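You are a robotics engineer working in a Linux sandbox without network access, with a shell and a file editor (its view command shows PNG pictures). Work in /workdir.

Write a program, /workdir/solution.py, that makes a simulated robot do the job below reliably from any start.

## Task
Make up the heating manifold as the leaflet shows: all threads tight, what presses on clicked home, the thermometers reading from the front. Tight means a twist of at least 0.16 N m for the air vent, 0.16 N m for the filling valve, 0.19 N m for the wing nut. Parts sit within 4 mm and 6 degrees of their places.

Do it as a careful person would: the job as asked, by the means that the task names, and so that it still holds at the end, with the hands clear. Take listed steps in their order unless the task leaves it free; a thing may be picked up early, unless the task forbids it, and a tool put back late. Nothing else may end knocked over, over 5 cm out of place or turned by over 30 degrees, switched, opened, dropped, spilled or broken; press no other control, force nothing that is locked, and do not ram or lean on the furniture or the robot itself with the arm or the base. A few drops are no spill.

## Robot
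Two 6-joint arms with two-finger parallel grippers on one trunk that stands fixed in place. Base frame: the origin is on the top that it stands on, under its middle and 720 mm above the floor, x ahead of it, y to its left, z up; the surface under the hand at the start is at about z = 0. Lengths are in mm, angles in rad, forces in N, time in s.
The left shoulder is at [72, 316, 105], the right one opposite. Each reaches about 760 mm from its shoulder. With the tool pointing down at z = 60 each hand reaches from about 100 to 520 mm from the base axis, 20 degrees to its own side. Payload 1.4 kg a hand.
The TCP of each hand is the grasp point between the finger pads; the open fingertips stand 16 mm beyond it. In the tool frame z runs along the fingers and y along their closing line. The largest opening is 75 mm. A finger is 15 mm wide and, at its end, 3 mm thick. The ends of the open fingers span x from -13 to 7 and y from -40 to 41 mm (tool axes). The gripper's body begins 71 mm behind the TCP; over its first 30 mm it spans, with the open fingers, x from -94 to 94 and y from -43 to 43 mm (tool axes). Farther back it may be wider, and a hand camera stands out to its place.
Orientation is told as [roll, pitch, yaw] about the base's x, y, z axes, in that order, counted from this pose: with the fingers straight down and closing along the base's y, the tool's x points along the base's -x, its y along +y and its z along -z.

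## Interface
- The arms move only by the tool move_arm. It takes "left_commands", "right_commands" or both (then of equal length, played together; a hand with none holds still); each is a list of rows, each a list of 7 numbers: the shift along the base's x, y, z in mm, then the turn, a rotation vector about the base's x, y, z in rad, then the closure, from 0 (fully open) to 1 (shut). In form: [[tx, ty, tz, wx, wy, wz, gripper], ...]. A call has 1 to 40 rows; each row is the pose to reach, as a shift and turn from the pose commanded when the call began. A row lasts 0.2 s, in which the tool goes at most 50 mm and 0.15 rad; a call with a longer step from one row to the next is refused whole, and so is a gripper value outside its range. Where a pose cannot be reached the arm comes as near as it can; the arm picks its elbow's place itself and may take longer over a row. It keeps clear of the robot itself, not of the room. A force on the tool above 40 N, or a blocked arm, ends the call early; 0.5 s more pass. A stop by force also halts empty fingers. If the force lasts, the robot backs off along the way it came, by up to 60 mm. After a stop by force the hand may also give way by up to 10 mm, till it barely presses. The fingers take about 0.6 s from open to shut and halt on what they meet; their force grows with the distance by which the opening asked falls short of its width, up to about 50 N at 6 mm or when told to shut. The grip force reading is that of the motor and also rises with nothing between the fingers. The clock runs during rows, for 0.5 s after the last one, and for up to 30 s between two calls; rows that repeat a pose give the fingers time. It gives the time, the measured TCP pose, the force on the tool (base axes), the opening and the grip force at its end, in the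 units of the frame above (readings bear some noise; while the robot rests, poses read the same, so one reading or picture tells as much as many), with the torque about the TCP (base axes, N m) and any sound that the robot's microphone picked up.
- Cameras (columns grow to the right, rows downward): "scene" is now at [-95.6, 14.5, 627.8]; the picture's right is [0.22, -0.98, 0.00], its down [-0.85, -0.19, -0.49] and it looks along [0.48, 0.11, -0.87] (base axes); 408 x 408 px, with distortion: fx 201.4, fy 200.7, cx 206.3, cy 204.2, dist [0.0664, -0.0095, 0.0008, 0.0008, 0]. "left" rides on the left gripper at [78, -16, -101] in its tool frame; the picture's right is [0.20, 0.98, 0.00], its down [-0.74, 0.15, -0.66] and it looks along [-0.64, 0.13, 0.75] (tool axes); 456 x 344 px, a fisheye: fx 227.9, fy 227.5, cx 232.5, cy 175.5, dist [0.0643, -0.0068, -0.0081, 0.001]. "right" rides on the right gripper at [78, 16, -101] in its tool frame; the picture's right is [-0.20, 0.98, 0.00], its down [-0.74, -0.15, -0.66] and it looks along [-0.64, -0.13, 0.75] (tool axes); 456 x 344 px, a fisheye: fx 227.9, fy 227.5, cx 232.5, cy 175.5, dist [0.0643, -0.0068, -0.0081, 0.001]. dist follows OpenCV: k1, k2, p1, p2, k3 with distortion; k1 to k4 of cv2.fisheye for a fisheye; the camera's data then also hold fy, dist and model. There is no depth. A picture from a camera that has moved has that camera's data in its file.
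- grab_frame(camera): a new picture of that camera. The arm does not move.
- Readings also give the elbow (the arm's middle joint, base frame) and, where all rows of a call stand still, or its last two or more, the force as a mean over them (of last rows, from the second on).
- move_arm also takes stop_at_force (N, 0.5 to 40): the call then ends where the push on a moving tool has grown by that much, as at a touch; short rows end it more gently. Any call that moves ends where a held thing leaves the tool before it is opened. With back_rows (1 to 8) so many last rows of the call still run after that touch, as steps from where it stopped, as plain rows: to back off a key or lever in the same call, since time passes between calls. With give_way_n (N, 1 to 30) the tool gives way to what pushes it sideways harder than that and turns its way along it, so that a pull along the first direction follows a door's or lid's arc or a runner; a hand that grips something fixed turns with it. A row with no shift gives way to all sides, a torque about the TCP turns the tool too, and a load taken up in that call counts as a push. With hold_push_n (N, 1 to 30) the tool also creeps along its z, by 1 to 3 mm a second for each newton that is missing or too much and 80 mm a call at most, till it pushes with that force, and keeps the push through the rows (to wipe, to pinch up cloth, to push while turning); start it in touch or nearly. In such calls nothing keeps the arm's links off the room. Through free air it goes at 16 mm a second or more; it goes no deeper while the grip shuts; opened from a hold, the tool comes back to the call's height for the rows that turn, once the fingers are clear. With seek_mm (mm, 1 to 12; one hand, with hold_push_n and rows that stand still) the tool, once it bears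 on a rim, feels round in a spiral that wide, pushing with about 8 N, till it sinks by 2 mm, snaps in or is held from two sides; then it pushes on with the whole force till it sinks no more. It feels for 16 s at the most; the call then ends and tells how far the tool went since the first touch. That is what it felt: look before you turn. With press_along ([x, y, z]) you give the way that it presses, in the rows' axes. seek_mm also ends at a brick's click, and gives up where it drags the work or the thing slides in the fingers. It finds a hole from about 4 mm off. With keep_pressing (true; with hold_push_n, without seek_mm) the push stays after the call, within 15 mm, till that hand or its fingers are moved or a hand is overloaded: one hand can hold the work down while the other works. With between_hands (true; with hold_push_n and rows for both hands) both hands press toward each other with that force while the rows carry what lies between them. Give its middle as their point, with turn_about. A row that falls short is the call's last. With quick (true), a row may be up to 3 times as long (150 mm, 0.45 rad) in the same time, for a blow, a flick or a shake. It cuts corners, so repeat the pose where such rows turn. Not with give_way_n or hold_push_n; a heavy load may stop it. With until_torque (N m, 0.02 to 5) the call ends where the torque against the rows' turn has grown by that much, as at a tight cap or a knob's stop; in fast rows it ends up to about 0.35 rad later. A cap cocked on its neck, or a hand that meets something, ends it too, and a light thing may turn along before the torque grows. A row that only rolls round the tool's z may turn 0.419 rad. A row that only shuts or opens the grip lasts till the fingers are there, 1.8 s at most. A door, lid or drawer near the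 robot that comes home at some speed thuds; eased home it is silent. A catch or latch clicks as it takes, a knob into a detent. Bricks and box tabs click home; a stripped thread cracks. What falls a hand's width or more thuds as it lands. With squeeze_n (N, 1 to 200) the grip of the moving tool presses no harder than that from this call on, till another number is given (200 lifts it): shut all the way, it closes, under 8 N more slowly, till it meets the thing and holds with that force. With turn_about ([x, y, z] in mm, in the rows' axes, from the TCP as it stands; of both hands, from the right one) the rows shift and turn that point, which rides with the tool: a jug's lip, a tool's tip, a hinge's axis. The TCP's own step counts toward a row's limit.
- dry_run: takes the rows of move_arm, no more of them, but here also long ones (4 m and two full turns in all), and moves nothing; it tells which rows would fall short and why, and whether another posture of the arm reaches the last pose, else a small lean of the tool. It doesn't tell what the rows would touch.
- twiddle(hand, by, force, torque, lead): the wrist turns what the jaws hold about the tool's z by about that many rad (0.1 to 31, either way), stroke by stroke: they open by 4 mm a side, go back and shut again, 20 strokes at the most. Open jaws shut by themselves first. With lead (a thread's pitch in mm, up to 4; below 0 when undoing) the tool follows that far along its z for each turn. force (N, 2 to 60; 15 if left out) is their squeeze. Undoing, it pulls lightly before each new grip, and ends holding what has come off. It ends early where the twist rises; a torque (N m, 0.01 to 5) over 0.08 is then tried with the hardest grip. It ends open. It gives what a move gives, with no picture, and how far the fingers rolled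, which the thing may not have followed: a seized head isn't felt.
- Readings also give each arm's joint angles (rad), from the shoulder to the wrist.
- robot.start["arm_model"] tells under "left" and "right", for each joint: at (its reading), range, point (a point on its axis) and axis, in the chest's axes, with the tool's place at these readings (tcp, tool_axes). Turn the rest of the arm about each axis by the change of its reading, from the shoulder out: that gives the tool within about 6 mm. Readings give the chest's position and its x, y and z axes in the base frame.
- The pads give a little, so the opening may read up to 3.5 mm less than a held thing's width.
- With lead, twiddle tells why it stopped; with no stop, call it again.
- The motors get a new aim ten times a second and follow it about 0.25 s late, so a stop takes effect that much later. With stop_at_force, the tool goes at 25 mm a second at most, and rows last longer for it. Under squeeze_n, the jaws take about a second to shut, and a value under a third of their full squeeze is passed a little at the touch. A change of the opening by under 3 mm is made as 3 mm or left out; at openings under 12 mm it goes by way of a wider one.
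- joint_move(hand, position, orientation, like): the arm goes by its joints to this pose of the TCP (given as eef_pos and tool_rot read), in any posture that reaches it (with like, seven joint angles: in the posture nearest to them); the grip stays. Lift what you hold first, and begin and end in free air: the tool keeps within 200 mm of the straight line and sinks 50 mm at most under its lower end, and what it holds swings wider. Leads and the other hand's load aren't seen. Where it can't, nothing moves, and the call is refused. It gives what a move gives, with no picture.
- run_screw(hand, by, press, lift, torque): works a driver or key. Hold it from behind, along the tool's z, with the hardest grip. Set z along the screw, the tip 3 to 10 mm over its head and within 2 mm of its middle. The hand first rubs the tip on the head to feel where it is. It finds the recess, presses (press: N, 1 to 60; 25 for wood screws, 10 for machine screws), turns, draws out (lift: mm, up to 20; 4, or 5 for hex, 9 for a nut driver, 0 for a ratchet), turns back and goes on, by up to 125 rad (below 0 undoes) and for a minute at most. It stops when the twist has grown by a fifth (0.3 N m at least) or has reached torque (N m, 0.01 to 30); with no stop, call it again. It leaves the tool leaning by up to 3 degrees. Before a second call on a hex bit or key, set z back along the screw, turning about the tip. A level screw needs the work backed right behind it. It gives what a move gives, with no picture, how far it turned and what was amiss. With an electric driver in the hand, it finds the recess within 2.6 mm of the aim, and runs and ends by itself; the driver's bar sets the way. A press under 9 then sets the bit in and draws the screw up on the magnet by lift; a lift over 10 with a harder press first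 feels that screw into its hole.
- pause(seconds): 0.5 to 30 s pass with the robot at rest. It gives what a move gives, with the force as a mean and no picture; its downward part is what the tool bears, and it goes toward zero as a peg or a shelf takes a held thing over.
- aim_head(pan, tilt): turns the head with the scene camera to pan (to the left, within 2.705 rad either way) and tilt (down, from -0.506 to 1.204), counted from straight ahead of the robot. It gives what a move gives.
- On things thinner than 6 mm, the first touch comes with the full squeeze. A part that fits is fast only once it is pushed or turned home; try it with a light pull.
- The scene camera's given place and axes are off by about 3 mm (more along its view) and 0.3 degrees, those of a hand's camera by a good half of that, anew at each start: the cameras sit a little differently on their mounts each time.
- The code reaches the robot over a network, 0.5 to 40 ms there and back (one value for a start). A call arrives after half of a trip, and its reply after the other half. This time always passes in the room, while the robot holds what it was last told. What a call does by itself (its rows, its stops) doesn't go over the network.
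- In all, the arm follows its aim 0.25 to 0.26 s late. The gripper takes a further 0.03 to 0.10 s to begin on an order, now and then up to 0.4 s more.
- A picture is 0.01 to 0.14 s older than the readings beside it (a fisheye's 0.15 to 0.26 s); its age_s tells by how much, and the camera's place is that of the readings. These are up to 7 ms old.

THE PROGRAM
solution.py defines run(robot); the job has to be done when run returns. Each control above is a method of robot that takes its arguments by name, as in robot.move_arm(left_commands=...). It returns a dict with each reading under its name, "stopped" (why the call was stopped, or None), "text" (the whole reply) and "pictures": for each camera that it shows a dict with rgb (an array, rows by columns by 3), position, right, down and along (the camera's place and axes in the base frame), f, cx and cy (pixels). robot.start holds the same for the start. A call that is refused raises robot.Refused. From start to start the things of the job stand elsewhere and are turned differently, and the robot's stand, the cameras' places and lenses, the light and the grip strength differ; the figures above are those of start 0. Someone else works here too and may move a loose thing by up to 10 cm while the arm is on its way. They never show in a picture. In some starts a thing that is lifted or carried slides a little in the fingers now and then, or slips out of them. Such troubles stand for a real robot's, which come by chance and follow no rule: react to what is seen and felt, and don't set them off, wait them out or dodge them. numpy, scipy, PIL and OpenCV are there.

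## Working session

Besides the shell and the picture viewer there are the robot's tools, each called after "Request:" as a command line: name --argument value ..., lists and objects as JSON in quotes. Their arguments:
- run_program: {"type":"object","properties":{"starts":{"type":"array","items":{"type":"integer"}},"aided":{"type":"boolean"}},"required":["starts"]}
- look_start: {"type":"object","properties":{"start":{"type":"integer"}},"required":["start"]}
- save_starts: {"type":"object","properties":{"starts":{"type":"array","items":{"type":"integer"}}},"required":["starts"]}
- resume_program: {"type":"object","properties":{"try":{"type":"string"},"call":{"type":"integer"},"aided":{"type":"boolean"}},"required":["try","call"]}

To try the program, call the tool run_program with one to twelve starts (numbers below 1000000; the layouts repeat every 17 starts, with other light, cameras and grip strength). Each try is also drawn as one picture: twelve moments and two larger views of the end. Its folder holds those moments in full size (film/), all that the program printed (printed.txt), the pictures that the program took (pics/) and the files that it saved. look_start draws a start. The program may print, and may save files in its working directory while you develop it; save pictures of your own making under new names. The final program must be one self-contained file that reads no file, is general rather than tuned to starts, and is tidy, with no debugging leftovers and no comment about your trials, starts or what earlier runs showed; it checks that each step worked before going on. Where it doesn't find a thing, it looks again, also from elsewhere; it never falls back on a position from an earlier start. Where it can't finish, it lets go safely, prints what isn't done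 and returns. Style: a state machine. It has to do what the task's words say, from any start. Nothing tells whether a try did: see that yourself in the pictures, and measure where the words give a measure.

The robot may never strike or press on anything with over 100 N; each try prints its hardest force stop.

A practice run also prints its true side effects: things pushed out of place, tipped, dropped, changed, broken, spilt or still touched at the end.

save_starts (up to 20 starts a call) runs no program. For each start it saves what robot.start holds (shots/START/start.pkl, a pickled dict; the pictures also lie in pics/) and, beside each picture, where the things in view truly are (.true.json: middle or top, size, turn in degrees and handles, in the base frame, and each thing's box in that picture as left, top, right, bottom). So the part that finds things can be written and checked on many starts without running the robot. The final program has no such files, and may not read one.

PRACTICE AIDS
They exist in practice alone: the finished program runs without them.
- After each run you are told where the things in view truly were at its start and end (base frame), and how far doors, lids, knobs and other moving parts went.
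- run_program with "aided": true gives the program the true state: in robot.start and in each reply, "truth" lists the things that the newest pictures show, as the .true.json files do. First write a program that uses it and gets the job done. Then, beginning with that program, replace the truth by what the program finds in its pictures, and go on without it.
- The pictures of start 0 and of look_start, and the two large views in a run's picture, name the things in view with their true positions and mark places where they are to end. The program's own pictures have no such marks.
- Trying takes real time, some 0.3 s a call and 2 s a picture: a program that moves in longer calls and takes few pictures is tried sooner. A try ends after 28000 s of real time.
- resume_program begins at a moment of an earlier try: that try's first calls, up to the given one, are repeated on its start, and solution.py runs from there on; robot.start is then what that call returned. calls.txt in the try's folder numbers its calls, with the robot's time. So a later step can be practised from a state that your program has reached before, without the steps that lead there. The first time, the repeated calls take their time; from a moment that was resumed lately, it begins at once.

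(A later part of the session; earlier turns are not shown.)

```bash
cd /workdir; cat dev/mk.sh dev/logger.py dev/x_a.py dev/fake.py dev/p1.py dev/rf.py dev/sh.py dev/pv.py dev/cl.py dev/base.py
```

```text
#!/bin/bash
# usage: mk.sh [extra dev files appended]
cd /workdir; cat src/*.py "$@" > solution.py


# ---- development logging
import pickle, time, io, base64, zlib, traceback
np.set_printoptions(precision=3, suppress=True, linewidth=200)
_LOG = open('log.txt', 'w'); _PICS = []; _T0 = time.time(); _ROB = {}
def _fmt(x):
    if isinstance(x, (list, tuple)) and len(x) and all(isinstance(v, (int, float)) for v in x): x = np.array(x, float)
    if isinstance(x, np.ndarray) and x.ndim == 1:
        if len(x) == 6 and np.abs(x[:3]).max() > 0.2: return '[%.1f %.1f %.1f|%.3f %.3f %.3f]' % tuple(x)
        return '[' + ' '.join('%.3g' % round(v, 3) for v in x) + ']'
    return '%.3g' % round(x, 3) if isinstance(x, float) else str(x)
def log(*a):
    _LOG.write('%4.0f %3d ' % (_ROB.get('t', 0), _ROB.get('n', 0)) + ' '.join(map(_fmt, a)) + '\n'); _LOG.flush()
class Spy:
    def __init__(s, r): s._r = r; s.start = r.start; s.Refused = r.Refused; s.f = open('calls.pkl', 'wb')
    def __getattr__(s, k):
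        def call(**kw):
            o = getattr(s._r, k)(**kw); _ROB['n'] = _ROB.get('n', 0) + 1; _ROB['t'] = o.get('t', _ROB.get('t', 0))
            if k == 'grab_frame': _ROB['pic'] = o['pictures'][kw['camera']]
            else:
                pickle.dump((_ROB['n'], k, kw, {a: b for a, b in o.items() if a != 'pictures'}), s.f); s.f.flush()
                odd = [l for l in o['text'].split('\n') if l and not l.startswith(('t:', 'left_', 'right_', 'chest', 'head pan', 'left joints allow', 'right joints allow', 'every row'))]
                if odd: log('    !', k, ' / '.join(odd)[:400])
            return o
        return call
_look = Arm.look; _PF = open('pics.pkl', 'wb')
def look(self):
    p = _look(self); d = dict(_ROB['pic']); d['rgb'] = cv2.imencode('.jpg', d['rgb'][..., ::-1], [cv2.IMWRITE_JPEG_QUALITY, 97, cv2.IMWRITE_JPEG_SAMPLING_FACTOR, cv2.IMWRITE_JPEG_SAMPLING_FACTOR_444])[1]
    pickle.dump(dict(n=_ROB['n'], data=d, pose=p.pose, mount=self.mount, width=self.width, hand=self.hand, q=self.slackened(), held=self.held, load=self.load and self.load.kind.name, state=_ROB['dump']() if 'dump' in _ROB else None), _PF); _PF.flush()
    return p
Arm.look = look
def dump(b):
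    r = b.room
    return dict(plate=r.plate and r.plate.pose, leaflet=r.leaflet and r.leaflet.pose, parts=[(p.kind.name, p.pose, p.merit, p.place, any(p is a.load for a in b.arms)) for p in r.parts],
                arms=[(a.error, a.mount, a.sense, a.q) for a in b.arms])
def checkpoint(b):
    class P(pickle.Pickler):
        def persistent_id(s, o):
            if isinstance(o, type) and globals().get(o.__name__) is o: return ('g', o.__name__)
            if isinstance(o, Kind): return ('k', o.name)
            if isinstance(o, Spy): return ('r', 0)
            if isinstance(o, Planner): return ('p', 0)
            if isinstance(o, Shape):
                if o is LEAFLET: return ('g', 'LEAFLET')
                for k in KINDS.values():
                    if k.shape is o: return ('s', k.name)
            if isinstance(o, np.ndarray) and o.ndim == 3 and o.size > 1e5: return ('z', o.shape)
    f = io.BytesIO(); P(f).dump((b, _ROB['n'])); open('ck_%04d.bin' % _ROB['n'], 'wb').write(zlib.compress(f.getvalue())); log('checkpoint', _ROB['n'])
def restore(robot, blob):
    class U(pickle.Unpickler):
        def persistent_load(s, i):
            t, v = i
            return globals()[v] if t == 'g' else KINDS[v] if t == 'k' else KINDS[v].shape if t == 's' else robot if t == 'r' else np.broadcast_to(np.float32(0), v) if t == 'z' else None
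    b, _ROB['n'] = U(io.BytesIO(zlib.decompress(base64.b64decode(blob)))).load(); b.planner = Planner(b.room); _ROB['dump'] = lambda: dump(b)
    return b
CK = None
def begin(robot):
    if CK: return restore(Spy(robot), CK)
    b = Joining(Spy(robot)); _ROB['dump'] = lambda: dump(b)
    b.clear_the_view(); b.find_fixtures()
    for arm in b.arms: b.survey(arm, list(KINDS.values()))
    b.room.keep_best(); pickle.dump(dump(b), open('state.pkl', 'wb')); log('missing', [k.name for k in b.missing()]); b.done = 0; checkpoint(b)
    return b
def fetch(b, name, goal):
    parts = [p for p in b.room.parts if p.kind.name == name and p.place is None]
    for _ in range(6):
        plans = [(m.cost, k, m) for k, m in enumerate(b.planner.plan(p, goal) for p in parts) if m]
        c, k, m = min(plans); part = parts[k]; parts = [part]
        log('PLAN', name, part.middle, m.arm.hand, 'cost', c, 'final', m.final, 'tilt', angle_between((part.pose @ part.kind.grasps[m.number])[:3, 2], -EZ))
        try: b.pick(part, m)
        except Trouble as e: log('TROUBLE', e); continue
        if m.final: return part, m
        b.set_down(m.arm, m)
def state(arm, seat): return difference(arm.tool() @ arm.held, seat), 'F', arm.reply.get(arm.hand + '_mean force'), 'M', arm.reply[arm.hand + '_moment'], 'w', arm.width
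def x_press(b, arm, base, target, seat, top=32):
    point = arm.held[:3, 3]; q = arm.q
    for f in range(4, top + 1, 4):
        arm.send([arm.aim_for(q, 0) + arm.lead(q, -f * EZ, point)], rest=3); log('   press', f, *state(arm, seat))
    b.sight_seat(arm, base, target)
    arm.send([arm.aim_for(arm.q, 0) + arm.lead(arm.q, -f * EZ, point) for f in np.linspace(top, 0, 5)], rest=3); log('   eased', *state(arm, seat))
    seat = b.sight_seat(arm, base, target)
    arm.send([arm.aim_for(arm.q, 0) + arm.lead(arm.q, f * EZ, point) for f in (3, 6)], rest=3); log('   pulled', *state(arm, seat))
    arm.send([arm.aim_for(arm.q, 0) + arm.lead(arm.q, -f * EZ, point) for f in (0, 6)], rest=3); log('   back', *state(arm, seat))
    return seat
def x_turn(b, arm, base, target, seat, strokes):
    part = arm.load; c = seat[:3, 3]; width = arm.width
    def about(T, a): return shift(*c) @ spin(EZ, a) @ shift(*-c) @ T
    A = np.arange(-4, 4.01, .05); T0 = arm.tool(); point = apply(inverse(T0), c + 10 * EZ)
    ok = leeway(arm.joints(np.array([about(T0, a) for a in A]))) > .05
    lo = hi = 80
    while lo > 0 and ok[lo - 1]: lo -= 1
    while hi < 160 and ok[hi + 1]: hi += 1
    lo, hi = A[lo], A[hi]; log('   range', lo, hi)
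    nut = part.kind.name == 'wing nut'; now = 0; total = 0
    for s in range(strokes):
        arm.load = part
        for a in np.linspace(now, lo, int((now - lo) / .5) + 2)[1:]:
            T = shift(z=(arm.tool() - T0)[2, 3]) @ T0
            Q = arm.joints(np.array([about(T, t) for t in np.linspace(now, a, 6)])); way = np.tanh(np.diff(Q, axis=0) / .004)
            arm.send([arm.aim_for(q, w) + arm.lead(q, -6 * EZ, point) for q, w in zip(Q[1:], way)], rest=2)
            total += now - a; now = a; d = difference(arm.tool(), about(T0, a))
            log('   turn %.2f' % total, d, 'F', arm.reply[arm.hand + '_force'], 'M', arm.reply[arm.hand + '_moment'], 'w', arm.width)
        arm.look()
        if s == strokes - 1: break
        arm.load = None; arm.grip(OPEN); T = shift(z=(arm.tool() - T0)[2, 3]) @ T0
        back = hi if not nut else now + pi * int((hi - now) / pi) if hi - now > pi else now + pi / 2
        arm.follow(arm.joints(np.array([about(T, t) for t in np.linspace(now, back, 12)])), exact=False); now = back
        miss = arm.steer(about(T, now), PAD, np.array([1.5, 1.5, 2, .04, .04, .05])); arm.look(); arm.grip(0); log('   regrip', miss, difference(arm.tool(), about(T, now)), arm.width)
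    arm.load = part
def run(robot):
    b = begin(robot); room = b.room; P = room.plate.pose
    def bar(c): return next(p for p in room.parts if p.kind.name == c + ' bar')
    steps = [('control unit', None, (UNIT_X, 0, 6)), ('red bar', None, (BAR_X, 0, 20)), ('blue bar', None, (-BAR_X, 0, 20)), ('clamp', None, (0, 120, 46)), ('clamp', None, (0, -120, 46)),
             ('flow meter', 'red', (0, 75, 39)), ('actuator', 'blue', (0, -75, 39)), ('red thermometer', 'red', (0, 160, 42)), ('filling valve', 'blue', (0, -160, 42)), ('wing nut', None, (0, -120, 63))]
    for k, (name, on, at) in enumerate(steps):
        if k < b.done: continue
        base = bar(on) if on else room.plate
        try:
            part, m = fetch(b, name, base.pose @ shift(*at)); arm = m.arm
            target, seat = b.offer(arm, m, base)
            if part.kind.joint == 'press': seat = x_press(b, arm, base, target, seat)
            if part.kind.joint == 'lay': x_press(b, arm, base, target, seat, 8)
            if part.kind.joint == 'screw': x_turn(b, arm, base, target, seat, 8)
            b.let_go(arm, target); part.place = at
            T = b.measure_seated(part, arm.look(), base)
            if 'bar' in name: part.pose = shift(T[0, 3], T[1, 3], 20) @ spin(EZ, heading(T[:3, 0]))
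        except Exception:
            log(traceback.format_exc())
            if any(a.load for a in b.arms): return
        b.done = k + 1; checkpoint(b)
    for a in b.arms: b.park(a)
"""offline stand-in robot: python3 dev/fake.py START [program]"""
import sys,os,pickle,json,glob,time
sys.path.insert(0,'/workdir/dev')
from tk import *
COL={WOOD:(205,172,140),RED:(190,35,30),BLUE:(40,80,200),BRASS:(200,160,60),WHITE:(235,235,235),DARK:(45,45,48),STEEL:(185,185,188),GREY:(150,150,152),HAND:(35,35,35),HOLE:(120,120,120),ANY:(170,170,170)}
NAMES={'red-ended bar':'red bar','blue-ended bar':'blue bar'}
def layout(st):
    f=f'/workdir/v/layouts.pkl'
    L=pickle.load(open(f,'rb')) if os.path.exists(f) else {}
    if st%17 in L: return L[st%17]
    from crops import truth
    parts=[]
    for t in truth(st):
        n=NAMES.get(t['name'],t['name'])
        if n not in KINDS: continue
        k=KINDS[n];rest=k.rests[1] if len(k.rests)>1 and abs(t['centre'][2]-k.middle[2])>1.9 or n=='wing nut' else k.rests[0]
        m=apply(rest,k.middle);parts.append((n,shift(t['centre'][0],t['centre'][1])@spin(EZ,np.radians(t['yaw']+90*('bar' in n or 'unit' in n or 'clamp' in n)))@shift(-m[0],-m[1])@rest))
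    y={0:55,1:-46,4:-150}[st%17]
    return dict(plate=shift(402,y),leaflet=shift(605,y-20),parts=parts)
class Thing:
    def __init__(s,n,T): s.kind=KINDS[n];s.shape=s.kind.shape;s.pose=T;s.hand=None;s.fixed=False
class Fake:
    class Refused(Exception): pass
    def __init__(s,st):
        s.rng=np.random.default_rng(st);s.s0=pickle.load(open(f'/workdir/shots/{st%17}/start.pkl','rb'));L=layout(st)
        s.things=[Thing(*p[:2]) for p in L['parts']];s.plate=L['plate'];s.fixed=[(Shape(plate_solids()),L['plate']),(LEAFLET,L['leaflet'])]
        s.t=0;s.pan=0.222;s.arm={}
        for h in SIDE:
            a=Arm(type('R',(),dict(start=s.s0)),h);a.error=USUAL_ERROR+np.r_[s.rng.normal(size=6),np.random.default_rng(st).normal(size=9)]*ERROR_SPREAD*.6
            a.nominal=a.mount;a.mount=nudged(a.mount,s.rng.normal(size=6)*[1.5,1.5,1.5,.002,.002,.002]);a.cmd=forward(h,a.q);a.moment=np.zeros(3);s.arm[h]=a
        s.rays={};s.start=s.reply();s.start['pictures']=s.s0['pictures'];s.clock=time.process_time()
    def reply(s,stopped=None,text=''):
        o=dict(stopped=stopped,text=text,t=s.t)
        for h,a in s.arm.items():
            T=forward(h,a.q);o.update({h+'_eef_pos':T[:3,3].round(1),h+'_tool_rot':np.round(roll_pitch_yaw(T),3),h+'_width':a.width,h+'_force':s.rng.normal(size=3)*.5,h+'_mean force':s.rng.normal(size=3)*.2,h+'_moment':a.moment,h+'_grasp_force':20.0*any(t.hand==h for t in s.things)})
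        s.clock=time.process_time();return o
    def think(s): s.t+=min(30,time.process_time()-s.clock)
    def step(s,h,T):
        a=s.arm[h];aim=backward(h,T)
        if leeway(aim)<0: return 'falls short'
        fr=FRICTION+s.rng.normal(size=6)*.003;q=np.clip(a.q,aim-fr,aim+fr);q=np.where(np.abs(aim-a.aim)>1e-3,q,a.q);a.aim=aim
        a.sense=np.clip(a.sense+(q-a.q)/PLAY,-1,1);a.q=q;a.cmd=T;tool=a.tool()
        for t in s.things:
            if t.hand==h: t.pose=tool@t.held
        P=hand_balls(h,round(a.width));p=apply(tool,P[:,:3]);g=(p[:,2]-P[:,3]).min();w='table'
        for sh,B,n in [(*f,'fixture') for f in s.fixed]+[(t.shape,t.pose,t.kind.name) for t in s.things if t.hand!=h]:
            d=(sh.distance(apply(inverse(B),p),40)-P[:,3]).min()
            if d<g: g,w=d,n
        if g<-1.5: print('   FAKE: %s hand %.1f into %s at t=%.0f'%(h,g,w,s.t))
    def grip(s,h,w):
        a=s.arm[h];tool=a.tool();mine=[t for t in s.things if t.hand==h]
        if mine:
            t=mine[0]
            if w>a.width+1: t.hand=None;a.width=w;s.release(t)
            return
        if w<a.width:
            for t in s.things:
                p=apply(inverse(tool)@t.pose,t.shape.skin(3000)[0]) if length(t.pose[:3,3]-tool[:3,3])<220 else np.zeros((0,3))
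                p=p[(p[:,2]<14)&(p[:,2]>-20)&(p[:,0]<7)&(p[:,0]>-3-(14-p[:,2]))&(np.abs(p[:,1])<a.width/2+2)]
                if len(p) and np.ptp(p[:,1])>w:
                    off=(p[:,1].max()+p[:,1].min())/2*(not t.fixed);t.held=shift(y=-off)@inverse(tool)@t.pose;t.hand=h;a.width=np.ptp(p[:,1])-1.5
                    print('   FAKE: took',t.kind.name,'off %.1f'%off);return
        a.width=w
    def release(s,t):
        P=inverse(s.plate)@t.pose;print('   FAKE: let go',t.kind.name,'at',P[:3,3].round(1),'tilt %.2f'%angle_between(P[:3,2],EZ),'yaw %.2f'%heading(P[:3,0]))
        if abs(P[0,3]-25)<120 and abs(P[1,3])<175: t.fixed=True;return
        if t.pose[2,2]>.9: t.pose=shift(*t.pose[:2,3])@spin(EZ,heading(t.pose[:3,0]))
        else: t.pose[2,3]-=apply(t.pose,t.shape.corners)[:,2].min()
    def move_arm(s,left_commands=None,right_commands=None,**kw):
        s.think();text=''
        for h,rows in (('left',left_commands),('right',right_commands)):
            if rows is None: continue
            rows=np.array(rows,float);assert 1<=len(rows)<=40 and rows[:,6].min()>=0 and rows[:,6].max()<=1
            T0=s.arm[h].cmd;Ts=[T0]+[nudged(T0,r[:6]) for r in rows]
            for A,B in zip(Ts,Ts[1:]):
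                d=difference(A,B);assert length(d[:3])<=50 and (length(d[3:])<=.15 or angle_between(A[:3,2],B[:3,2])<.01 and length(d[3:])<=.419),d
            for T,r in zip(Ts[1:],rows):
                s.t+=.2;text=s.step(h,T) or '';s.grip(h,OPEN*(1-r[6]))
                if text: print('   FAKE:',text);break
        s.t+=.5;return s.reply(None,text)
    def dry_run(s,**kw): return dict(text='every row is in reach')
    def joint_move(s,hand,position,orientation,like=None):
        s.think();s.step(hand,reported_pose({hand+'_eef_pos':position,hand+'_tool_rot':orientation},hand));s.t+=1;return s.reply()
    def pause(s,seconds): s.think();s.t+=seconds;return s.reply()
    def aim_head(s,pan,tilt): s.think();s.pan=pan;s.t+=1;return s.reply()
    def grab_frame(s,camera):
        s.think();d=dict(s.s0['pictures'][camera]);bodies=s.fixed+[(t.shape,t.pose) for t in s.things]
        if camera=='scene':
            C=told=spin(EZ,s.pan-s.s0['head pan, tilt'][0])@Picture(d).pose
        else:
            a=s.arm[camera];C=a.tool()@a.mount;told=forward(camera,a.q)@a.nominal;bodies=bodies+[(hand_shape(round(a.width)),a.tool())]
        if camera not in s.rays:
            p=Picture(d);s.rays[camera]=p.rays(np.stack(np.meshgrid(*[np.arange(n) for n in p.size]),-1).reshape(-1,2))
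        rays=s.rays[camera];depth=np.full(len(rays),np.inf);col=np.full(len(rays),WOOD)
        for sh,T in bodies:
            B=inverse(C)@T;c=apply(B,(sh.low+sh.high)/2);r=length(sh.high-sh.low)/2
            i=np.nonzero((c@c-np.maximum(rays@c,0)**2<r*r))[0]
            dd,cc=first_hit([(sh,B)],rays[i]);m=dd<depth[i];depth[i[m]]=dd[m];col[i[m]]=cc[m]
        im=np.array([COL[k] for k in range(ANY+1)],np.float32)[col].reshape(d['rgb'].shape)
        d.update(rgb=np.clip(cv2.GaussianBlur(im,(0,0),.7)+s.rng.normal(size=im.shape)*2,0,255).astype(np.uint8),position=told[:3,3],right=told[:3,0],down=told[:3,1],along=told[:3,2])
        s.clock=time.process_time();return dict(pictures={camera:d})
if __name__=='__main__':
    import runpy
    st=int(sys.argv[1]);os.makedirs(f'/workdir/v/f{st}',exist_ok=True);os.chdir(f'/workdir/v/f{st}')
    R=Fake(st);runpy.run_path(sys.argv[2] if len(sys.argv)>2 else '/workdir/solution.py')['run'](R)
    print('t',R.t)
    for h,a in R.arm.items(): print('true',h,a.error,a.mount[:3,3])
"""offline planner test on surveyed layouts"""
from pv import *
def goals(plate):
    G=[('control unit',shift(UNIT_X,0,PLATE_TOP)),('red bar',shift(BAR_X,0,20)),('blue bar',shift(-BAR_X,0,20))]
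    G+=[('clamp',shift(0,y,46)) for y in (120,-120)]+[('wing nut',shift(0,y,63)) for y in (120,-120)]
    G+=[('flow meter',shift(BAR_X,y,59)) for y in CIRCUITS]+[('actuator',shift(-BAR_X,y,59)) for y in CIRCUITS]
    G+=[('red thermometer',shift(BAR_X,160,62)),('blue thermometer',shift(-BAR_X,160,62)),('filling valve',shift(-BAR_X,-160,62)),('air vent',shift(BAR_X,-160,62))]
    return [(n,plate@T) for n,T in G]
def test(st,L):
    s0=pickle.load(open(f'/workdir/shots/{st%17}/start.pkl','rb'));b=Bench(type('R',(),dict(start=s0)));room=b.room
    room.plate=Body(b.plate,L['plate']);room.leaflet=Body(LEAFLET,L['leaflet']);room.parts=[Body(KINDS[p[0]].shape,p[1],KINDS[p[0]],1) for p in L['parts']]
    for a in b.arms: a.q=PARKED.copy()
    out=[]
    for n,goal in goals(L['plate']):
        C=[p for p in room.parts if p.kind.name==n and p.place is None]
        if not C: out.append(n+' none');continue
        part=C[0];txt=n+' (%d,%d)'%tuple(part.middle[:2]);t=time.time()
        for k in range(5):
            m=b.planner.plan(part,goal)
            if m is None: txt+=' FAIL';break
            G=part.kind.grasps[m.number];i,c=b.planner.placing(m.arm,part,m.targets,G,part.kind.widths[m.number],m.final)
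            if i is None: txt+=' NOPLACE';break
            txt+=' | %s %.1f t%d>%d'%(m.arm.hand[0],m.cost,np.degrees(np.arccos(-(part.pose@G)[2,2])),np.degrees(np.arccos(-(i@G)[2,2])))+'L'*int(part.kind.loose[m.number]);part.pose=i
            if m.final: break
            txt+=' (%d,%d)'%tuple(part.middle[:2])
        part.pose=goal;part.place=1;out.append(txt+' %.0fs'%(time.time()-t))
    return out
if __name__=='__main__':
    for a in sys.argv[1:]:
        r,st=a.split(':');print(a);print('\n'.join(test(int(st),pickle.load(open(rundir(r,int(st))+'/state.pkl','rb')))))
"""re-run the manifold / hold fits on logged pictures: rf.py RUN:ST:n ..."""
from pv import *
import logging
exec(open('/workdir/dev/logger.py').read().split("class Spy")[0].replace("open('log.txt', 'w')","sys.stdout"))
import tk,pv
tk.log=log
def setup(rec,st):
    s0=pickle.load(open(f'/workdir/shots/{st%17}/start.pkl','rb'));b=Joining(type('R',(),dict(start=s0)));room=b.room;S=rec['state']
    room.plate=Body(b.plate,S['plate']);room.leaflet=Body(LEAFLET,S['leaflet']);arm=next(a for a in b.arms if a.hand==rec['hand'])
    for a,x in zip(b.arms,S['arms']): a.error,a.mount,_,a.q=x
    for n,T,m,place,held in S['parts']:
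        p=Body(KINDS[n].shape,T,KINDS[n],m);p.place=place;room.parts.append(p)
        if held: arm.load,arm.held=p,rec['held']
    pic=picture(rec);pic.arm=arm;arm.width=rec['width']
    return b,arm,pic
if __name__=='__main__':
    for a in sys.argv[1:]:
        r,st,n=map(int,a.split(':'));rec=next(p for p in pics(r,st) if p['n']==n);b,arm,pic=setup(rec,st);print(a);t=time.time()
        if arm.load: b.measure_hold(arm,pic)
        try: b.sight_manifold(pic,b.room.plate)
        except Trouble as e: print(e)
        print('%.1fs'%(time.time()-t))
"""python3 dev/sh.py RUN ST n1 n2 ... : logged hand pictures with the model drawn in (suffix r = raw)"""
from pv import *
r,st=sys.argv[1],int(sys.argv[2]);P={p['n']:p for p in pics(r,st)};ims=[];lab=[]
S=float(os.environ.get('S',1))
for a in sys.argv[3:]:
    p=P[int(a.rstrip('r'))]
    im=up(picture(p).rgb.astype(np.uint8),S)[::-1,::-1] if a.endswith('r') else shown(p,s=S)
    ims.append(im);lab.append(a)
sheet(ims,int(os.environ.get('C',3)),labels=lab)
"""helpers to read a run's logged pictures"""
from tk import *
def records(f):
    f=open(f,'rb');out=[]
    while True:
        try: out.append(pickle.load(f))
        except Exception: return out
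def rundir(r,st): return f'/workdir/v/f{st}' if r=='f' else f'/workdir/runs/{int(r):03d}_start{st}'
def pics(r,st): return records(rundir(r,st)+'/pics.pkl')
def calls(r,st): return records(rundir(r,st)+'/calls.pkl')
def picture(rec):
    d=dict(rec['data']);d['rgb']=cv2.imdecode(d['rgb'],1)[...,::-1];p=Picture(d);p.pose=rec['pose'];p.hand=[(hand_shape(round(rec['width'])),inverse(rec['mount']))];return p
PLATE=Shape(plate_solids(),4)
def bodies_of(state,parts=True):
    B=[Body(PLATE,state['plate']),Body(LEAFLET,state['leaflet'])]
    for n,T,m,place,held in state['parts'] if parts else []:
        if not held: b=Body(KINDS[n].shape,T,KINDS[n],m);b.place=place;B.append(b)
    return B
def shown(rec,state=None,s=1,crop=None):
    p=picture(rec);items=in_camera(p,bodies_of(state or rec['state']))
    if rec['load']: items=[(KINDS[rec['load']].shape,inverse(rec['mount'])@rec['held'])]+items
    return overlay(p,items,s,crop,others=p.hand,allv=True)
"""python3 dev/cl.py RUN ST from to : calls with joint readings"""
from pv import *
r,st,a,b=sys.argv[1],*map(int,sys.argv[2:5])
for n,k,kw,o in calls(r,st):
    if a<=n<=b and 't' in o:
        h='left' if 'left_commands' in kw or kw.get('hand')=='left' else 'right'
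        rows=kw.get(h+'_commands');q=backward(h,reported_pose(o,h))
        print(n,k[:4],h[0],'t%.1f'%o['t'],len(rows) if rows else '',np.round(rows[-1],2)[:3] if rows else '','pos',o[h+'_eef_pos'],'q',q,'F',np.round(o.get(h+'_mean force',o[h+'_force']),1),'w',o[h+'_width'])
import numpy as np, cv2, pickle, time, math
from scipy.spatial.transform import Rotation as Rot
R0=np.diag([-1.,1.,-1.])
def rpy2R(r): return Rot.from_euler('xyz',r).as_matrix()@R0
def R2rpy(R): return Rot.from_matrix(R@R0.T).as_euler('xyz')
def rv(v): return Rot.from_rotvec(v).as_matrix()
def logR(R): return Rot.from_matrix(R).as_rotvec()
def Rz(a): return rv([0,0,a])
def Ry(a): return rv([0,a,0])
def Rx(a): return rv([a,0,0])
J=[0,1,3,4,5,6]
class Kin:
    def __init__(s,m,chest):
        s.at=np.array(m['at'])[J]; s.rng=np.array(m['range'])[J]
        s.pt=np.array(m['point'])[J]+chest; ax=np.array(m['axis'])[J]; s.ax=ax/np.linalg.norm(ax,axis=1)[:,None]
        s.tcp=np.array(m['tcp'])+chest
        u,_,vt=np.linalg.svd(np.array(m['tool_axes']).T); s.R=u@vt
    def fk(s,q,full=False):
        R=np.eye(3);t=np.zeros(3);P=[];A=[]
        for i in range(6):
            P.append(R@s.pt[i]+t);A.append(R@s.ax[i])
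            Ri=rv(s.ax[i]*(q[i]-s.at[i]))
            t=t+R@(s.pt[i]-Ri@s.pt[i]); R=R@Ri
        if full: return R@s.tcp+t,R@s.R,np.array(P),np.array(A)
        return R@s.tcp+t,R@s.R
def project(cam,P):
    P=np.asarray(P,float).reshape(-1,3)
    M=np.array([cam['right'],cam['down'],cam['along']])
    c=(P-cam['position'])@M.T
    d=cam['dist']
    if cam['model']=='fisheye':
        r=np.hypot(c[:,0],c[:,1])+1e-9; th=np.arctan2(r,c[:,2])
        td=th*(1+d[0]*th**2+d[1]*th**4+d[2]*th**6+d[3]*th**8)
        x=c[:,0]/r*td;y=c[:,1]/r*td
    else:
        a=c[:,0]/c[:,2];b=c[:,1]/c[:,2];r2=a*a+b*b
        k=1+d[0]*r2+d[1]*r2**2+d[4]*r2**3
        x=a*k+2*d[2]*a*b+d[3]*(r2+2*a*a);y=b*k+d[2]*(r2+2*b*b)+2*d[3]*a*b
    return np.stack([cam['f']*x+cam['cx'],cam['fy']*y+cam['cy']],1)
def rays(cam,uv):
    uv=np.asarray(uv,float).reshape(-1,2)
    x=(uv[:,0]-cam['cx'])/cam['f'];y=(uv[:,1]-cam['cy'])/cam['fy'];d=cam['dist']
    if cam['model']=='fisheye':
        td=np.hypot(x,y)+1e-12;th=td.copy()
        for _ in range(12): th=td/(1+d[0]*th**2+d[1]*th**4+d[2]*th**6+d[3]*th**8)
        c=np.stack([x/td*np.sin(th),y/td*np.sin(th),np.cos(th)],1)
    else:
        a,b=x.copy(),y.copy()
        for _ in range(15):
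            r2=a*a+b*b;k=1+d[0]*r2+d[1]*r2**2+d[4]*r2**3
            a,b=(x-2*d[2]*a*b-d[3]*(r2+2*a*a))/k,(y-d[2]*(r2+2*b*b)-2*d[3]*a*b)/k
        c=np.stack([a,b,np.ones_like(a)],1);c/=np.linalg.norm(c,axis=1)[:,None]
    return c@np.array([cam['right'],cam['down'],cam['along']])
def onplane(cam,uv,z=0):
    r=rays(cam,uv);return cam['position']+r*((z-cam['position'][2])/r[:,2])[:,None]
def ortho(cam,x0,x1,y0,y1,z=0,s=1.0):
    X,Y=np.meshgrid(np.arange(x1,x0,-s),np.arange(y1,y0,-s),indexing='ij')
    uv=project(cam,np.stack([X,Y,0*X+z],-1)).reshape(X.shape+(2,)).astype(np.float32)
    return cv2.remap(cam['rgb'],uv[...,0],uv[...,1],cv2.INTER_CUBIC)
QLO=np.array([-2.583,-1.535,0.035,-1.535,0.035,-2.059]);QHI=np.array([3.019,2.059,3.054,1.535,3.106,2.059])
FORE=np.hypot(245,60);FANG=math.atan2(60,245)
def fk(h,q,full=False):
    sg=1 if h=='right' else -1
    a=sg*q[0];er=np.array([math.cos(a),math.sin(a),0]);et=np.array([-math.sin(a),math.cos(a),0]);ez=np.array([0,0,1.])
    d=lambda t:math.sin(t)*er+math.cos(t)*ez
    S=np.array([60,-300*sg,105.1])+20*er
    E=S+264*d(q[1]);K=E+FORE*d(q[1]+q[2]-FANG);th=q[1]+q[2]+q[3]
    W=K+74*d(th)
    de=-sg*(q[4]-math.pi/2)
    z=math.cos(de)*d(th)+math.sin(de)*et
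    x0=d(th+math.pi/2);y0=np.cross(z,x0);r=sg*q[5]
    x=math.cos(r)*x0+math.sin(r)*y0
    R=np.array([x,np.cross(z,x),z]).T
    p=W+166.2*z+44*x
    return (p,R,np.array([S,E,K,W])) if full else (p,R)
def ik(h,p,R):
    sg=1 if h=='right' else -1
    x,z=R[:,0],R[:,2]
    W=np.asarray(p,float)-166.2*z-44*x-np.array([60,-300*sg,105.1])
    a=math.atan2(W[1],W[0]);er=np.array([math.cos(a),math.sin(a),0]);et=np.array([-math.sin(a),math.cos(a),0])
    de=math.asin(max(-1,min(1,z@et)));th=math.atan2(z@er,z[2])%(2*math.pi)
    u=math.hypot(W[0],W[1])-20-74*math.sin(th);v=W[2]-74*math.cos(th)
    c=(u*u+v*v-264**2-FORE**2)/(2*264*FORE)
    if abs(c)>1: return None
    b=math.acos(c);q2=math.atan2(u,v)-math.atan2(FORE*math.sin(b),264+FORE*math.cos(b));q3=b+FANG
    x0=math.cos(th)*er-math.sin(th)*np.array([0,0,1.]);y0=np.cross(z,x0)
    return np.array([sg*a,q2,q3,th-q2-q3,math.pi/2-sg*de,sg*math.atan2(x@y0,x@x0)])
def margin(h,p,R):
    q=ik(h,p,R)
    return -9 if q is None else min((q-QLO).min(),(QHI-q).min(),q[2]-0.55)
```

```bash
cd /workdir && cat dev/tk.py dev/vw.py && export OMP_NUM_THREADS=1 && cd dev && python3 rf.py 12:0:125 12:0:130 12:5:166 12:0:226 && S=1.3 C=2 python3 sh.py 12 0 125 125r 130 226
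```

```text
import sys,glob,pickle,time,json,os
sys.path.insert(0,'/workdir/dev')
from vw import sheet,up
import numpy as np
np.set_printoptions(precision=3,suppress=True,linewidth=220)
def log(*a): pass
for _f in sorted(glob.glob('/workdir/src/*.py')): exec(compile(open(_f).read(),_f,'exec'))
def overlay(pic,items,s=3,crop=None,flip=True,others=(),ground=WOOD,allv=False):
    im=up(pic.rgb.astype(np.uint8),s).copy();UV=[]
    for sh,T in items:
        oth=[x for x in items if x[0] is not sh or x[1] is not T]+list(others)
        if allv:
            point,along,fa,fb,solid=sh.edges();sg=point-inverse(T)[:3,3];idx=np.nonzero((fa*sg).sum(1)*(fb*sg).sum(1)<0)[0]
            p=apply(T,point[idx]);d,_=first_hit([(sh,T)]+oth,unit(p));idx=idx[d>np.linalg.norm(p,axis=1)-1.5]
        else: idx=outline(pic,sh,T,oth,ground)[0]
        uv=pic.pixels(apply(T,sh.edges()[0][idx]));UV.append(uv)
        for u,v in (uv+0.5)*s-0.5: cv2.circle(im,(int(round(u)),int(round(v))),1 if s>2 else 0,(0,255,0),-1)
    if crop is not None:
        if np.isscalar(crop):
            c=pic.pixels(apply(items[0][1],items[0][0].corners.mean(0)));crop=(c[0]-crop,c[1]-crop,c[0]+crop,c[1]+crop)
        x0,y0,x1,y1=[int(v) for v in crop];P=400
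        im=cv2.copyMakeBorder(im,P*s,P*s,P*s,P*s,cv2.BORDER_CONSTANT)[(y0+P)*s:(y1+P)*s,(x0+P)*s:(x1+P)*s]
    return im[::-1,::-1] if flip and pic.fisheye else im
def bundle(make,P,free,views,iters=3,span=2.5,spacing=2.0,verbose=True,ground=WOOD,pstd=3.0):
    """views: list of dict(pic,T,prior,others,anchor)"""
    P=dict(P);P0=dict(P)
    for it in range(iters):
        cache={}
        def get(arg):
            if arg not in cache:
                mk=(lambda Q:make(Q)) if arg is None else (lambda Q:make(Q,*arg))
                sh=Shape(mk(P),spacing);E=sh.edges();D=[]
                for k in free:
                    Q=dict(P);Q[k]+=1e-5;e=Shape(mk(Q),spacing).edges()[0]
                    if len(e)!=len(E[0]): Q[k]-=2e-5;e=Shape(mk(Q),spacing).edges()[0];D.append((E[0]-e)/1e-5 if len(e)==len(E[0]) else 0*E[0])
                    else: D.append((e-E[0])/1e-5)
                cache[arg]=sh,E,np.array(D)
            return cache[arg]
        n=len(free);H=np.eye(n)/pstd**2;g=np.array([P0[k]-P[k] for k in free])/pstd**2;res=[]
        for v in views:
            sh,E,D=get(v.get('arg'));pic=v['pic'];sp=span if it==iters-1 or span<3 else span
            f=fit_edges(pic,sh,v['T'],v['prior'],v.get('others',()),v.get('ground',ground),spans=(sp,sp),anchor=v.get('anchor'));v['T']=T=f.pose;v['fit']=f
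            if f.count<6: continue
            idx,normal,found,q,inner,outer=f.edges
            p=apply(T,E[0][idx]);uv=pic.pixels(p);miss=((found-uv)*normal).sum(1)
            rate=np.stack([((pic.pixels(p+0.1*e)-uv)*normal).sum(1)/0.1 for e in np.eye(3)],1)
            J=np.c_[rate,np.cross(p-T[:3,3],rate)];K=np.einsum('knj,nj->nk',D[:,idx],rate@T[:3,:3])
            w=q/(1+(miss/(0.4*sp))**2)**2/0.25
            A=np.linalg.inv(J.T@(J*w[:,None])+v['prior']);B=K.T@(J*w[:,None]);gj=J.T@(w*miss)-v['prior']@difference(T,v.get('anchor',T))
            H+=K.T@(K*w[:,None])-B@A@B.T;g+=K.T@(w*miss)-B@A@gj;res.append(np.c_[miss,q,inner,outer])
        C=np.linalg.inv(H);d=C@g
        for k,x in zip(free,d): P[k]+=x
    res=np.vstack(res)
    if verbose:
        print(', '.join(f'{k}={P[k]:.2f}({s:.2f})' for k,s in zip(free,np.sqrt(np.diag(C)))))
        for a,b in sorted({(int(a),int(b)) for a,b in res[:,2:]}):
            m=res[(res[:,2]==a)&(res[:,3]==b)&(res[:,1]>0.1),0]
            if len(m)>30: print('  %d/%d n=%d med %.2f mad %.2f;'%(a,b,len(m),np.median(m),1.48*np.median(np.abs(m-np.median(m)))),end='')
        print()
    return P
import sys;sys.path.insert(0,'/workdir/dev')
from base import *
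from PIL import Image,ImageDraw
np.set_printoptions(precision=3,suppress=True,linewidth=200)
def sheet(ims,cols,out='/workdir/v/a.png',labels=None):
    w=max(i.shape[1] for i in ims);h=max(i.shape[0] for i in ims);rows=(len(ims)+cols-1)//cols
    W=Image.new('RGB',(w*cols,h*rows));d=ImageDraw.Draw(W)
    for k,i in enumerate(ims):
        W.paste(Image.fromarray(np.ascontiguousarray(i)),((k%cols)*w,(k//cols)*h))
        if labels: d.text(((k%cols)*w+3,(k//cols)*h+2),str(labels[k]),fill=(0,255,0),stroke_width=1,stroke_fill=(0,0,0))
    W.save(out)
def up(i,s): return cv2.resize(i,None,fx=s,fy=s,interpolation=cv2.INTER_CUBIC)
12:0:125
   0   0    hold control unit sup 0.407 n 91.1 moved [-2.4 -0.3 21.7|-0.004 -0.170 0.023] sd [0.3 0.3 0.5|0.008 0.006 0.007] w 43
   0   0    manifold sup 0 n 0 off [-0 0 -0 0 -0 -0]
the manifold cannot be made out
0.6s
12:0:130
   0   0    hold control unit sup 0.472 n 108 moved [3.3 -0.6 23.1|0.006 -0.033 0.018] sd [0.3 0.2 0.6|0.007 0.006 0.007] w 43
   0   0    manifold sup 0.875 n 314 off [4.5 0.3 -0.8|-0.013 -0.008 0.006]
0.8s
12:5:166
   0   0    hold blue bar sup 0.724 n 151 moved [0.022 -0.04 0.016 0.001 0 -0] sd [0.145 0.125 0.174 0.001 0.002 0.003] w 35.8
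   0   0    manifold sup 0.225 n 67.2 off [0.8 -2.2 1.3|-0.006 -0.009 -0.000]
the manifold cannot be made out
1.9s
12:0:226
   0   0    manifold sup 0.292 n 170 off [-1.0 -3.2 1.3|0.000 0.042 -0.006]
the manifold cannot be made out
0.8s
```

View /workdir/v/a.png

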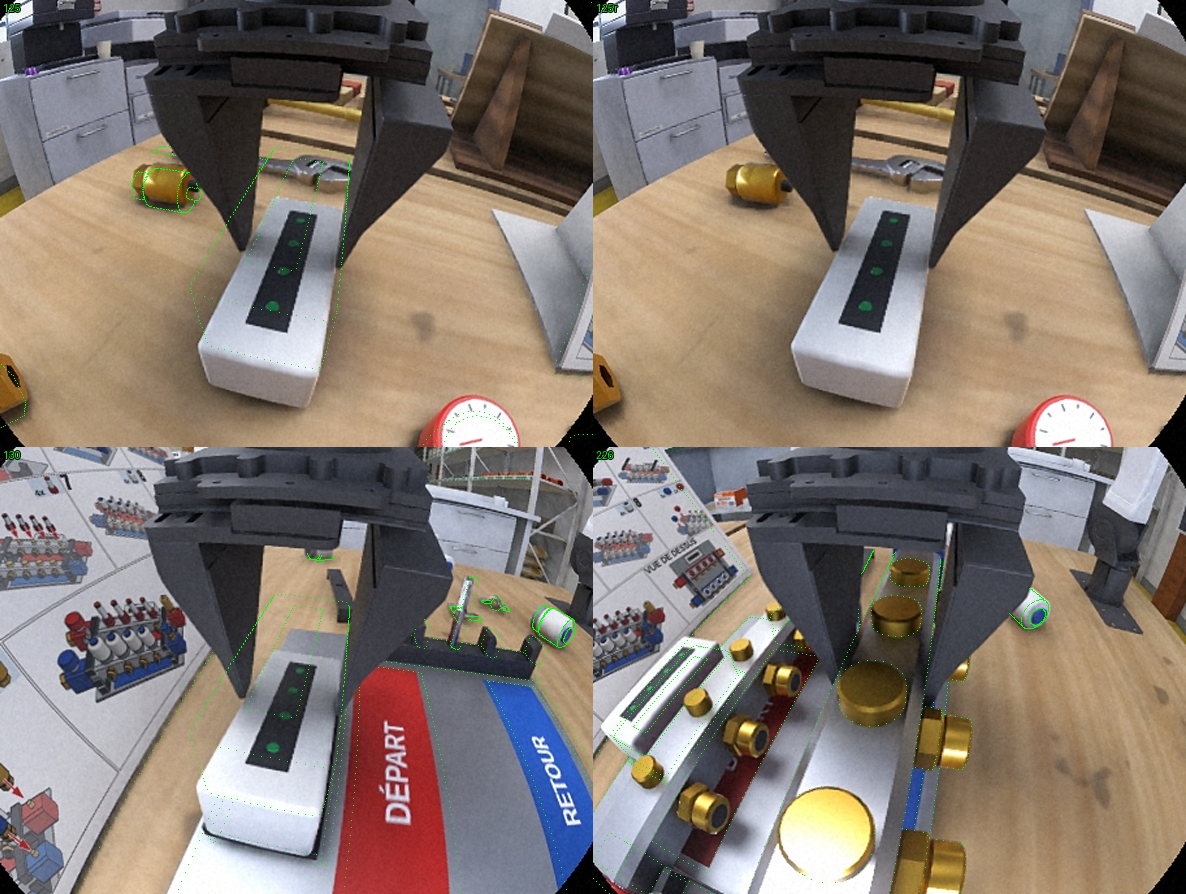

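```bash
cd /workdir/dev && export OMP_NUM_THREADS=1 && sed -n 1,22p ../runs/012_start0/log.txt | cut -c1-220; python3 cl.py 12 0 115 126; S=1.3 C=2 python3 sh.py 12 0 117 119 ; cd ..; grep -h "hold" runs/012_start*/log.txt | cut -c1-150 | head -40
```

```text
 220 116 missing []
 220 116 checkpoint 116
 220 116 PLAN control unit [578 381 16.5] left cost 1.04 final True tilt 0.262
 227 119    remeasure control unit merit 0.909 sup 0.979 n 270 moved [4.1 0.4 3.7|0.002 -0.011 0.016]
 231 121    remeasure control unit merit 0.766 sup 0.883 n 234 moved [-4.1 -1.3 -1.2|-0.003 0.001 0.001]
 234 123   grip control unit miss [-0.4 -1.3 0.0|0.020 -0.018 0.007] above -8.32 off [-2.4 -1.6 -7.9|-0.017 -0.038 -0.002] width 43.6 of 44 50.3
 237 124   lifted: force [3.81 0.44 -0.54] aim-q [-0.001 -0.037 -0.011 -0.012 0.001 0]
 237 125    hold control unit sup 0.248 n 43.9 moved [1.5 0.7 0.9|0.016 0.025 0.015] sd [0.3 0.2 0.6|0.007 0.006 0.008] w 43
 243 128    hold control unit sup 0.078 n 13.5 moved [-0.6 0.2 0.4|0.009 -0.006 0.007] sd [0.4 0.6 0.7|0.018 0.008 0.008] w 43
 243 128    manifold sup 0.864 n 313 off [1.5 -0.2 -0.6|-0.014 -0.007 0.008]
 243 128    SEEN part-seat [-2.4 -2.9 36.8|-0.030 -0.045 0.009]
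 246 130    hold control unit sup 0.126 n 23 moved [0.4 0.7 0.5|0.014 -0.012 0.010] sd [0.4 0.6 0.7|0.018 0.008 0.010] w 43
 246 130    manifold sup 0.875 n 314 off [4.5 0.3 -0.8|-0.013 -0.008 0.006]
 246 130    SEEN part-seat [-1.6 -4.3 34.3|-0.029 -0.037 0.007]
 256 136   steered [-0.1 0.3 -0.0|-0.017 0.007 0.001]
 262 138   lowered [7.8 -2.8 36.4|-0.016 -0.070 0.001] force [-3.76 1.74 11.2]
 262 139    hold control unit sup 0.131 n 23.9 moved [-0.0 0.7 0.4|0.014 -0.024 0.013] sd [0.3 0.6 0.7|0.016 0.007 0.010] w 43
 262 139    manifold sup 0.877 n 334 off [6.2 -2.4 -2.3|-0.004 -0.005 0.002]
 262 139    SEEN part-seat [4.7 -0.1 38.2|-0.026 -0.072 0.005]
 263 140    press 4 [6.1 -0.4 40.2|-0.026 -0.075 0.004] F [-2.46 1.32 1.94] M [0 -0.03 -0.04] w 43
 265 141    press 8 [5.0 -0.8 39.6|-0.026 -0.074 0.005] F [1.78 -1.36 10.1] M [0 0.04 0] w 43
 266 142    press 12 [4.3 -0.1 38.5|-0.026 -0.072 0.004] F [1.53 -1.13 13.4] M [0 0.02 0] w 43
115 move l t220.1 11 [240.35 -95.06   2.49] pos [530.1, 363.5, 175.8] q [-0.402  0.526  1.181  1.133  1.01   1.501] F [-2.1 -1.5 -1. ] w 75.0
118 move l t227.3 17 [ 47.36  12.52 -98.04] pos [580.5, 379.6, 80.4] q [-0.15   1.059  0.399  1.339  1.574 -0.005] F [-2.6 -0.1 -0.6] w 66.0
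120 move l t230.8 14 [ 10.58  -1.26 -24.42] pos [581.1, 379.2, 29.1] q [-0.149  1.067  0.588  1.196  1.577  0.003] F [3.8 0.7 0.5] w 66.0
122 move l t232.6 6 [-10.91  -6.46 -16.23] pos [579.7, 376.6, 25.7] q [-0.151  1.068  0.598  1.195  1.558  0.003] F [2.5 0.2 0.4] w 66.0
123 move l t234.4 4 [ 3.54  4.6  -3.07] pos [581.8, 377.6, 29.4] q [-0.152  1.069  0.582  1.198  1.557  0.002] F [-0.4 -0.2 -0.6] w 43.6
124 move l t237.4 12 [ 5.62  2.95 58.09] pos [580.4, 378.8, 63.0] q [-0.155  1.046  0.495  1.277  1.557  0.   ] F [ 3.8  0.4 -0.5] w 43.0
 237 125    hold control unit sup 0.248 n 43.9 moved [1.5 0.7 0.9|0.016 0.025 0.015] sd [0.3 0.2 0.6|0.007 0.006 0.008] w 43
 243 128    hold control unit sup 0.078 n 13.5 moved [-0.6 0.2 0.4|0.009 -0.006 0.007] sd [0.4 0.6 0.7|0.018 0.008 0.008] w 43
 246 130    hold control unit sup 0.126 n 23 moved [0.4 0.7 0.5|0.014 -0.012 0.010] sd [0.4 0.6 0.7|0.018 0.008 0.010] w 43
 262 139    hold control unit sup 0.131 n 23.9 moved [-0.0 0.7 0.4|0.014 -0.024 0.013] sd [0.3 0.6 0.7|0.016 0.007 0.010] w 43
 273 148    hold control unit sup 0.13 n 23.9 moved [0.2 0.7 0.5|0.014 -0.021 0.012] sd [0.3 0.6 0.7|0.016 0.008 0.010] w 43
 275 150    hold control unit sup 0.132 n 23.9 moved [0.3 0.7 0.5|0.014 -0.017 0.013] sd [0.3 0.6 0.6|0.015 0.007 0.010] w 43
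 303 169    hold red bar sup 0.739 n 192 moved [0.5 -0.2 0.7|0.010 0.003 -0.004] sd [0.172 0.1 0.18 0.002 0.003 0.003] w 35.9
 305 172    hold red bar sup 0.809 n 212 moved [0.1 -0.4 -0.3|0.011 0.002 -0.001] sd [0.156 0.088 0.164 0.002 0.003 0.003] w 35.9
 337 190    hold red bar sup 0.792 n 198 moved [-0.4 -0.3 -0.0|0.004 0.002 -0.001] sd [0.145 0.091 0.175 0.002 0.003 0.003] w 35.9
 342 193    hold red bar sup 0.875 n 215 moved [-0.1 0.1 -0.2|-0.005 -0.005 0.002] sd [0.2 0.1 0.2|0.002 0.003 0.003] w 35.9
 345 195    hold red bar sup 0.866 n 212 moved [-0.043 0.002 -0.016 -0 0 0] sd [0.2 0.1 0.2|0.002 0.003 0.003] w 35.9
 351 199    hold red bar sup 0.87 n 204 moved [0.005 0.058 -0.076 -0.001 -0.001 -0] sd [0.2 0.1 0.2|0.002 0.003 0.003] w 35.9
 354 202    hold red bar sup 0.883 n 218 moved [0.094 -0.071 0.007 0.002 0 -0] sd [0.147 0.099 0.166 0.002 0.003 0.003] w 35.9
 356 204    hold red bar sup 0.884 n 219 moved [-0.036 0.015 0.057 0 -0.001 -0.001] sd [0.148 0.102 0.167 0.002 0.003 0.003] w 35.9
 383 223    hold blue bar sup 0.843 n 206 moved [1.1 -0.1 -0.2|0.003 -0.002 -0.000] sd [0.153 0.107 0.18 0.002 0.003 0.003] w 35.8
 386 226    hold blue bar sup 0.869 n 210 moved [0.111 -0.081 0.022 0 0.001 0] sd [0.2 0.1 0.2|0.002 0.003 0.003] w 35.8
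 241 120    hold control unit sup 0.91 n 124 moved [-0.2 -0.1 -0.9|-0.002 -0.002 -0.006] sd [0.2 0.1 0.2|0.002 0.003 0.005] w 43.4
 244 123    hold control unit sup 0.817 n 77.3 moved [0.125 0.043 -0.015 -0 0.001 0.004] sd [0.2 0.1 0.3|0.003 0.004 0.005] w 43.4
 231 128    hold red bar sup 0.722 n 173 moved [0.1 0.0 -0.4|0.005 0.003 -0.002] sd [0.2 0.1 0.2|0.003 0.003 0.004] w 36
 240 132    hold red bar sup 0.802 n 191 moved [0.032 0.007 -0.079 0 -0 -0] sd [0.2 0.1 0.3|0.003 0.004 0.004] w 36
 242 134    hold red bar sup 0.816 n 194 moved [-0.023 -0.054 -0.043 0 0 0.001] sd [0.2 0.1 0.3|0.003 0.004 0.004] w 36
 254 142    hold red bar sup 0.803 n 169 moved [0.7 -0.3 -0.5|0.006 -0.003 0.001] sd [0.2 0.1 0.3|0.003 0.004 0.004] w 36
 257 145    hold red bar sup 0.876 n 202 moved [-0.5 0.2 0.1|-0.005 -0.003 0.003] sd [0.189 0.111 0.196 0.003 0.004 0.004] w 36
 260 147    hold red bar sup 0.879 n 206 moved [-0.016 0.136 0.017 -0.004 -0.001 0.001] sd [0.176 0.11 0.2 0.003 0.004 0.004] w 35.8
 282 163    hold blue bar sup 0.755 n 164 moved [0.8 0.2 0.1|-0.008 -0.002 -0.001] sd [0.121 0.105 0.126 0.001 0.001 0.003] w 35.8
 286 166    hold blue bar sup 0.716 n 149 moved [0.019 -0.047 0.022 0.001 0 -0] sd [0.146 0.125 0.177 0.001 0.002 0.003] w 35.8
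 236 119    hold control unit sup 0.683 n 61.5 moved [0.4 0.0 -0.6|-0.002 -0.000 -0.000] sd [0.3 0.4 0.3|0.010 0.007 0.006] w 43.6
 239 122    hold control unit sup 0.904 n 89.2 moved [0.3 -0.1 -0.3|0.003 0.001 -0.007] sd [0.2 0.1 0.2|0.002 0.004 0.005] w 43.6
 242 124    hold control unit sup 0.966 n 79 moved [-0.2 -0.0 -0.0|-0.003 -0.002 -0.001] sd [0.2 0.1 0.3|0.002 0.004 0.005] w 43.6
 246 128    hold control unit sup 0.973 n 81.6 moved [-0.039 0.087 0.031 -0.002 0 0.001] sd [0.2 0.1 0.3|0.002 0.004 0.005] w 43.6
 257 137    hold control unit sup 0.98 n 78.3 moved [-0.2 -0.1 0.1|0.004 -0.002 -0.002] sd [0.2 0.1 0.4|0.003 0.004 0.006] w 43.6Traceback (most recent call last):
  File "/workdir/dev/sh.py", line 6, in <module>
    p=P[int(a.rstrip('r'))]
      ~^^^^^^^^^^^^^^^^^^^^
KeyError: 117
```

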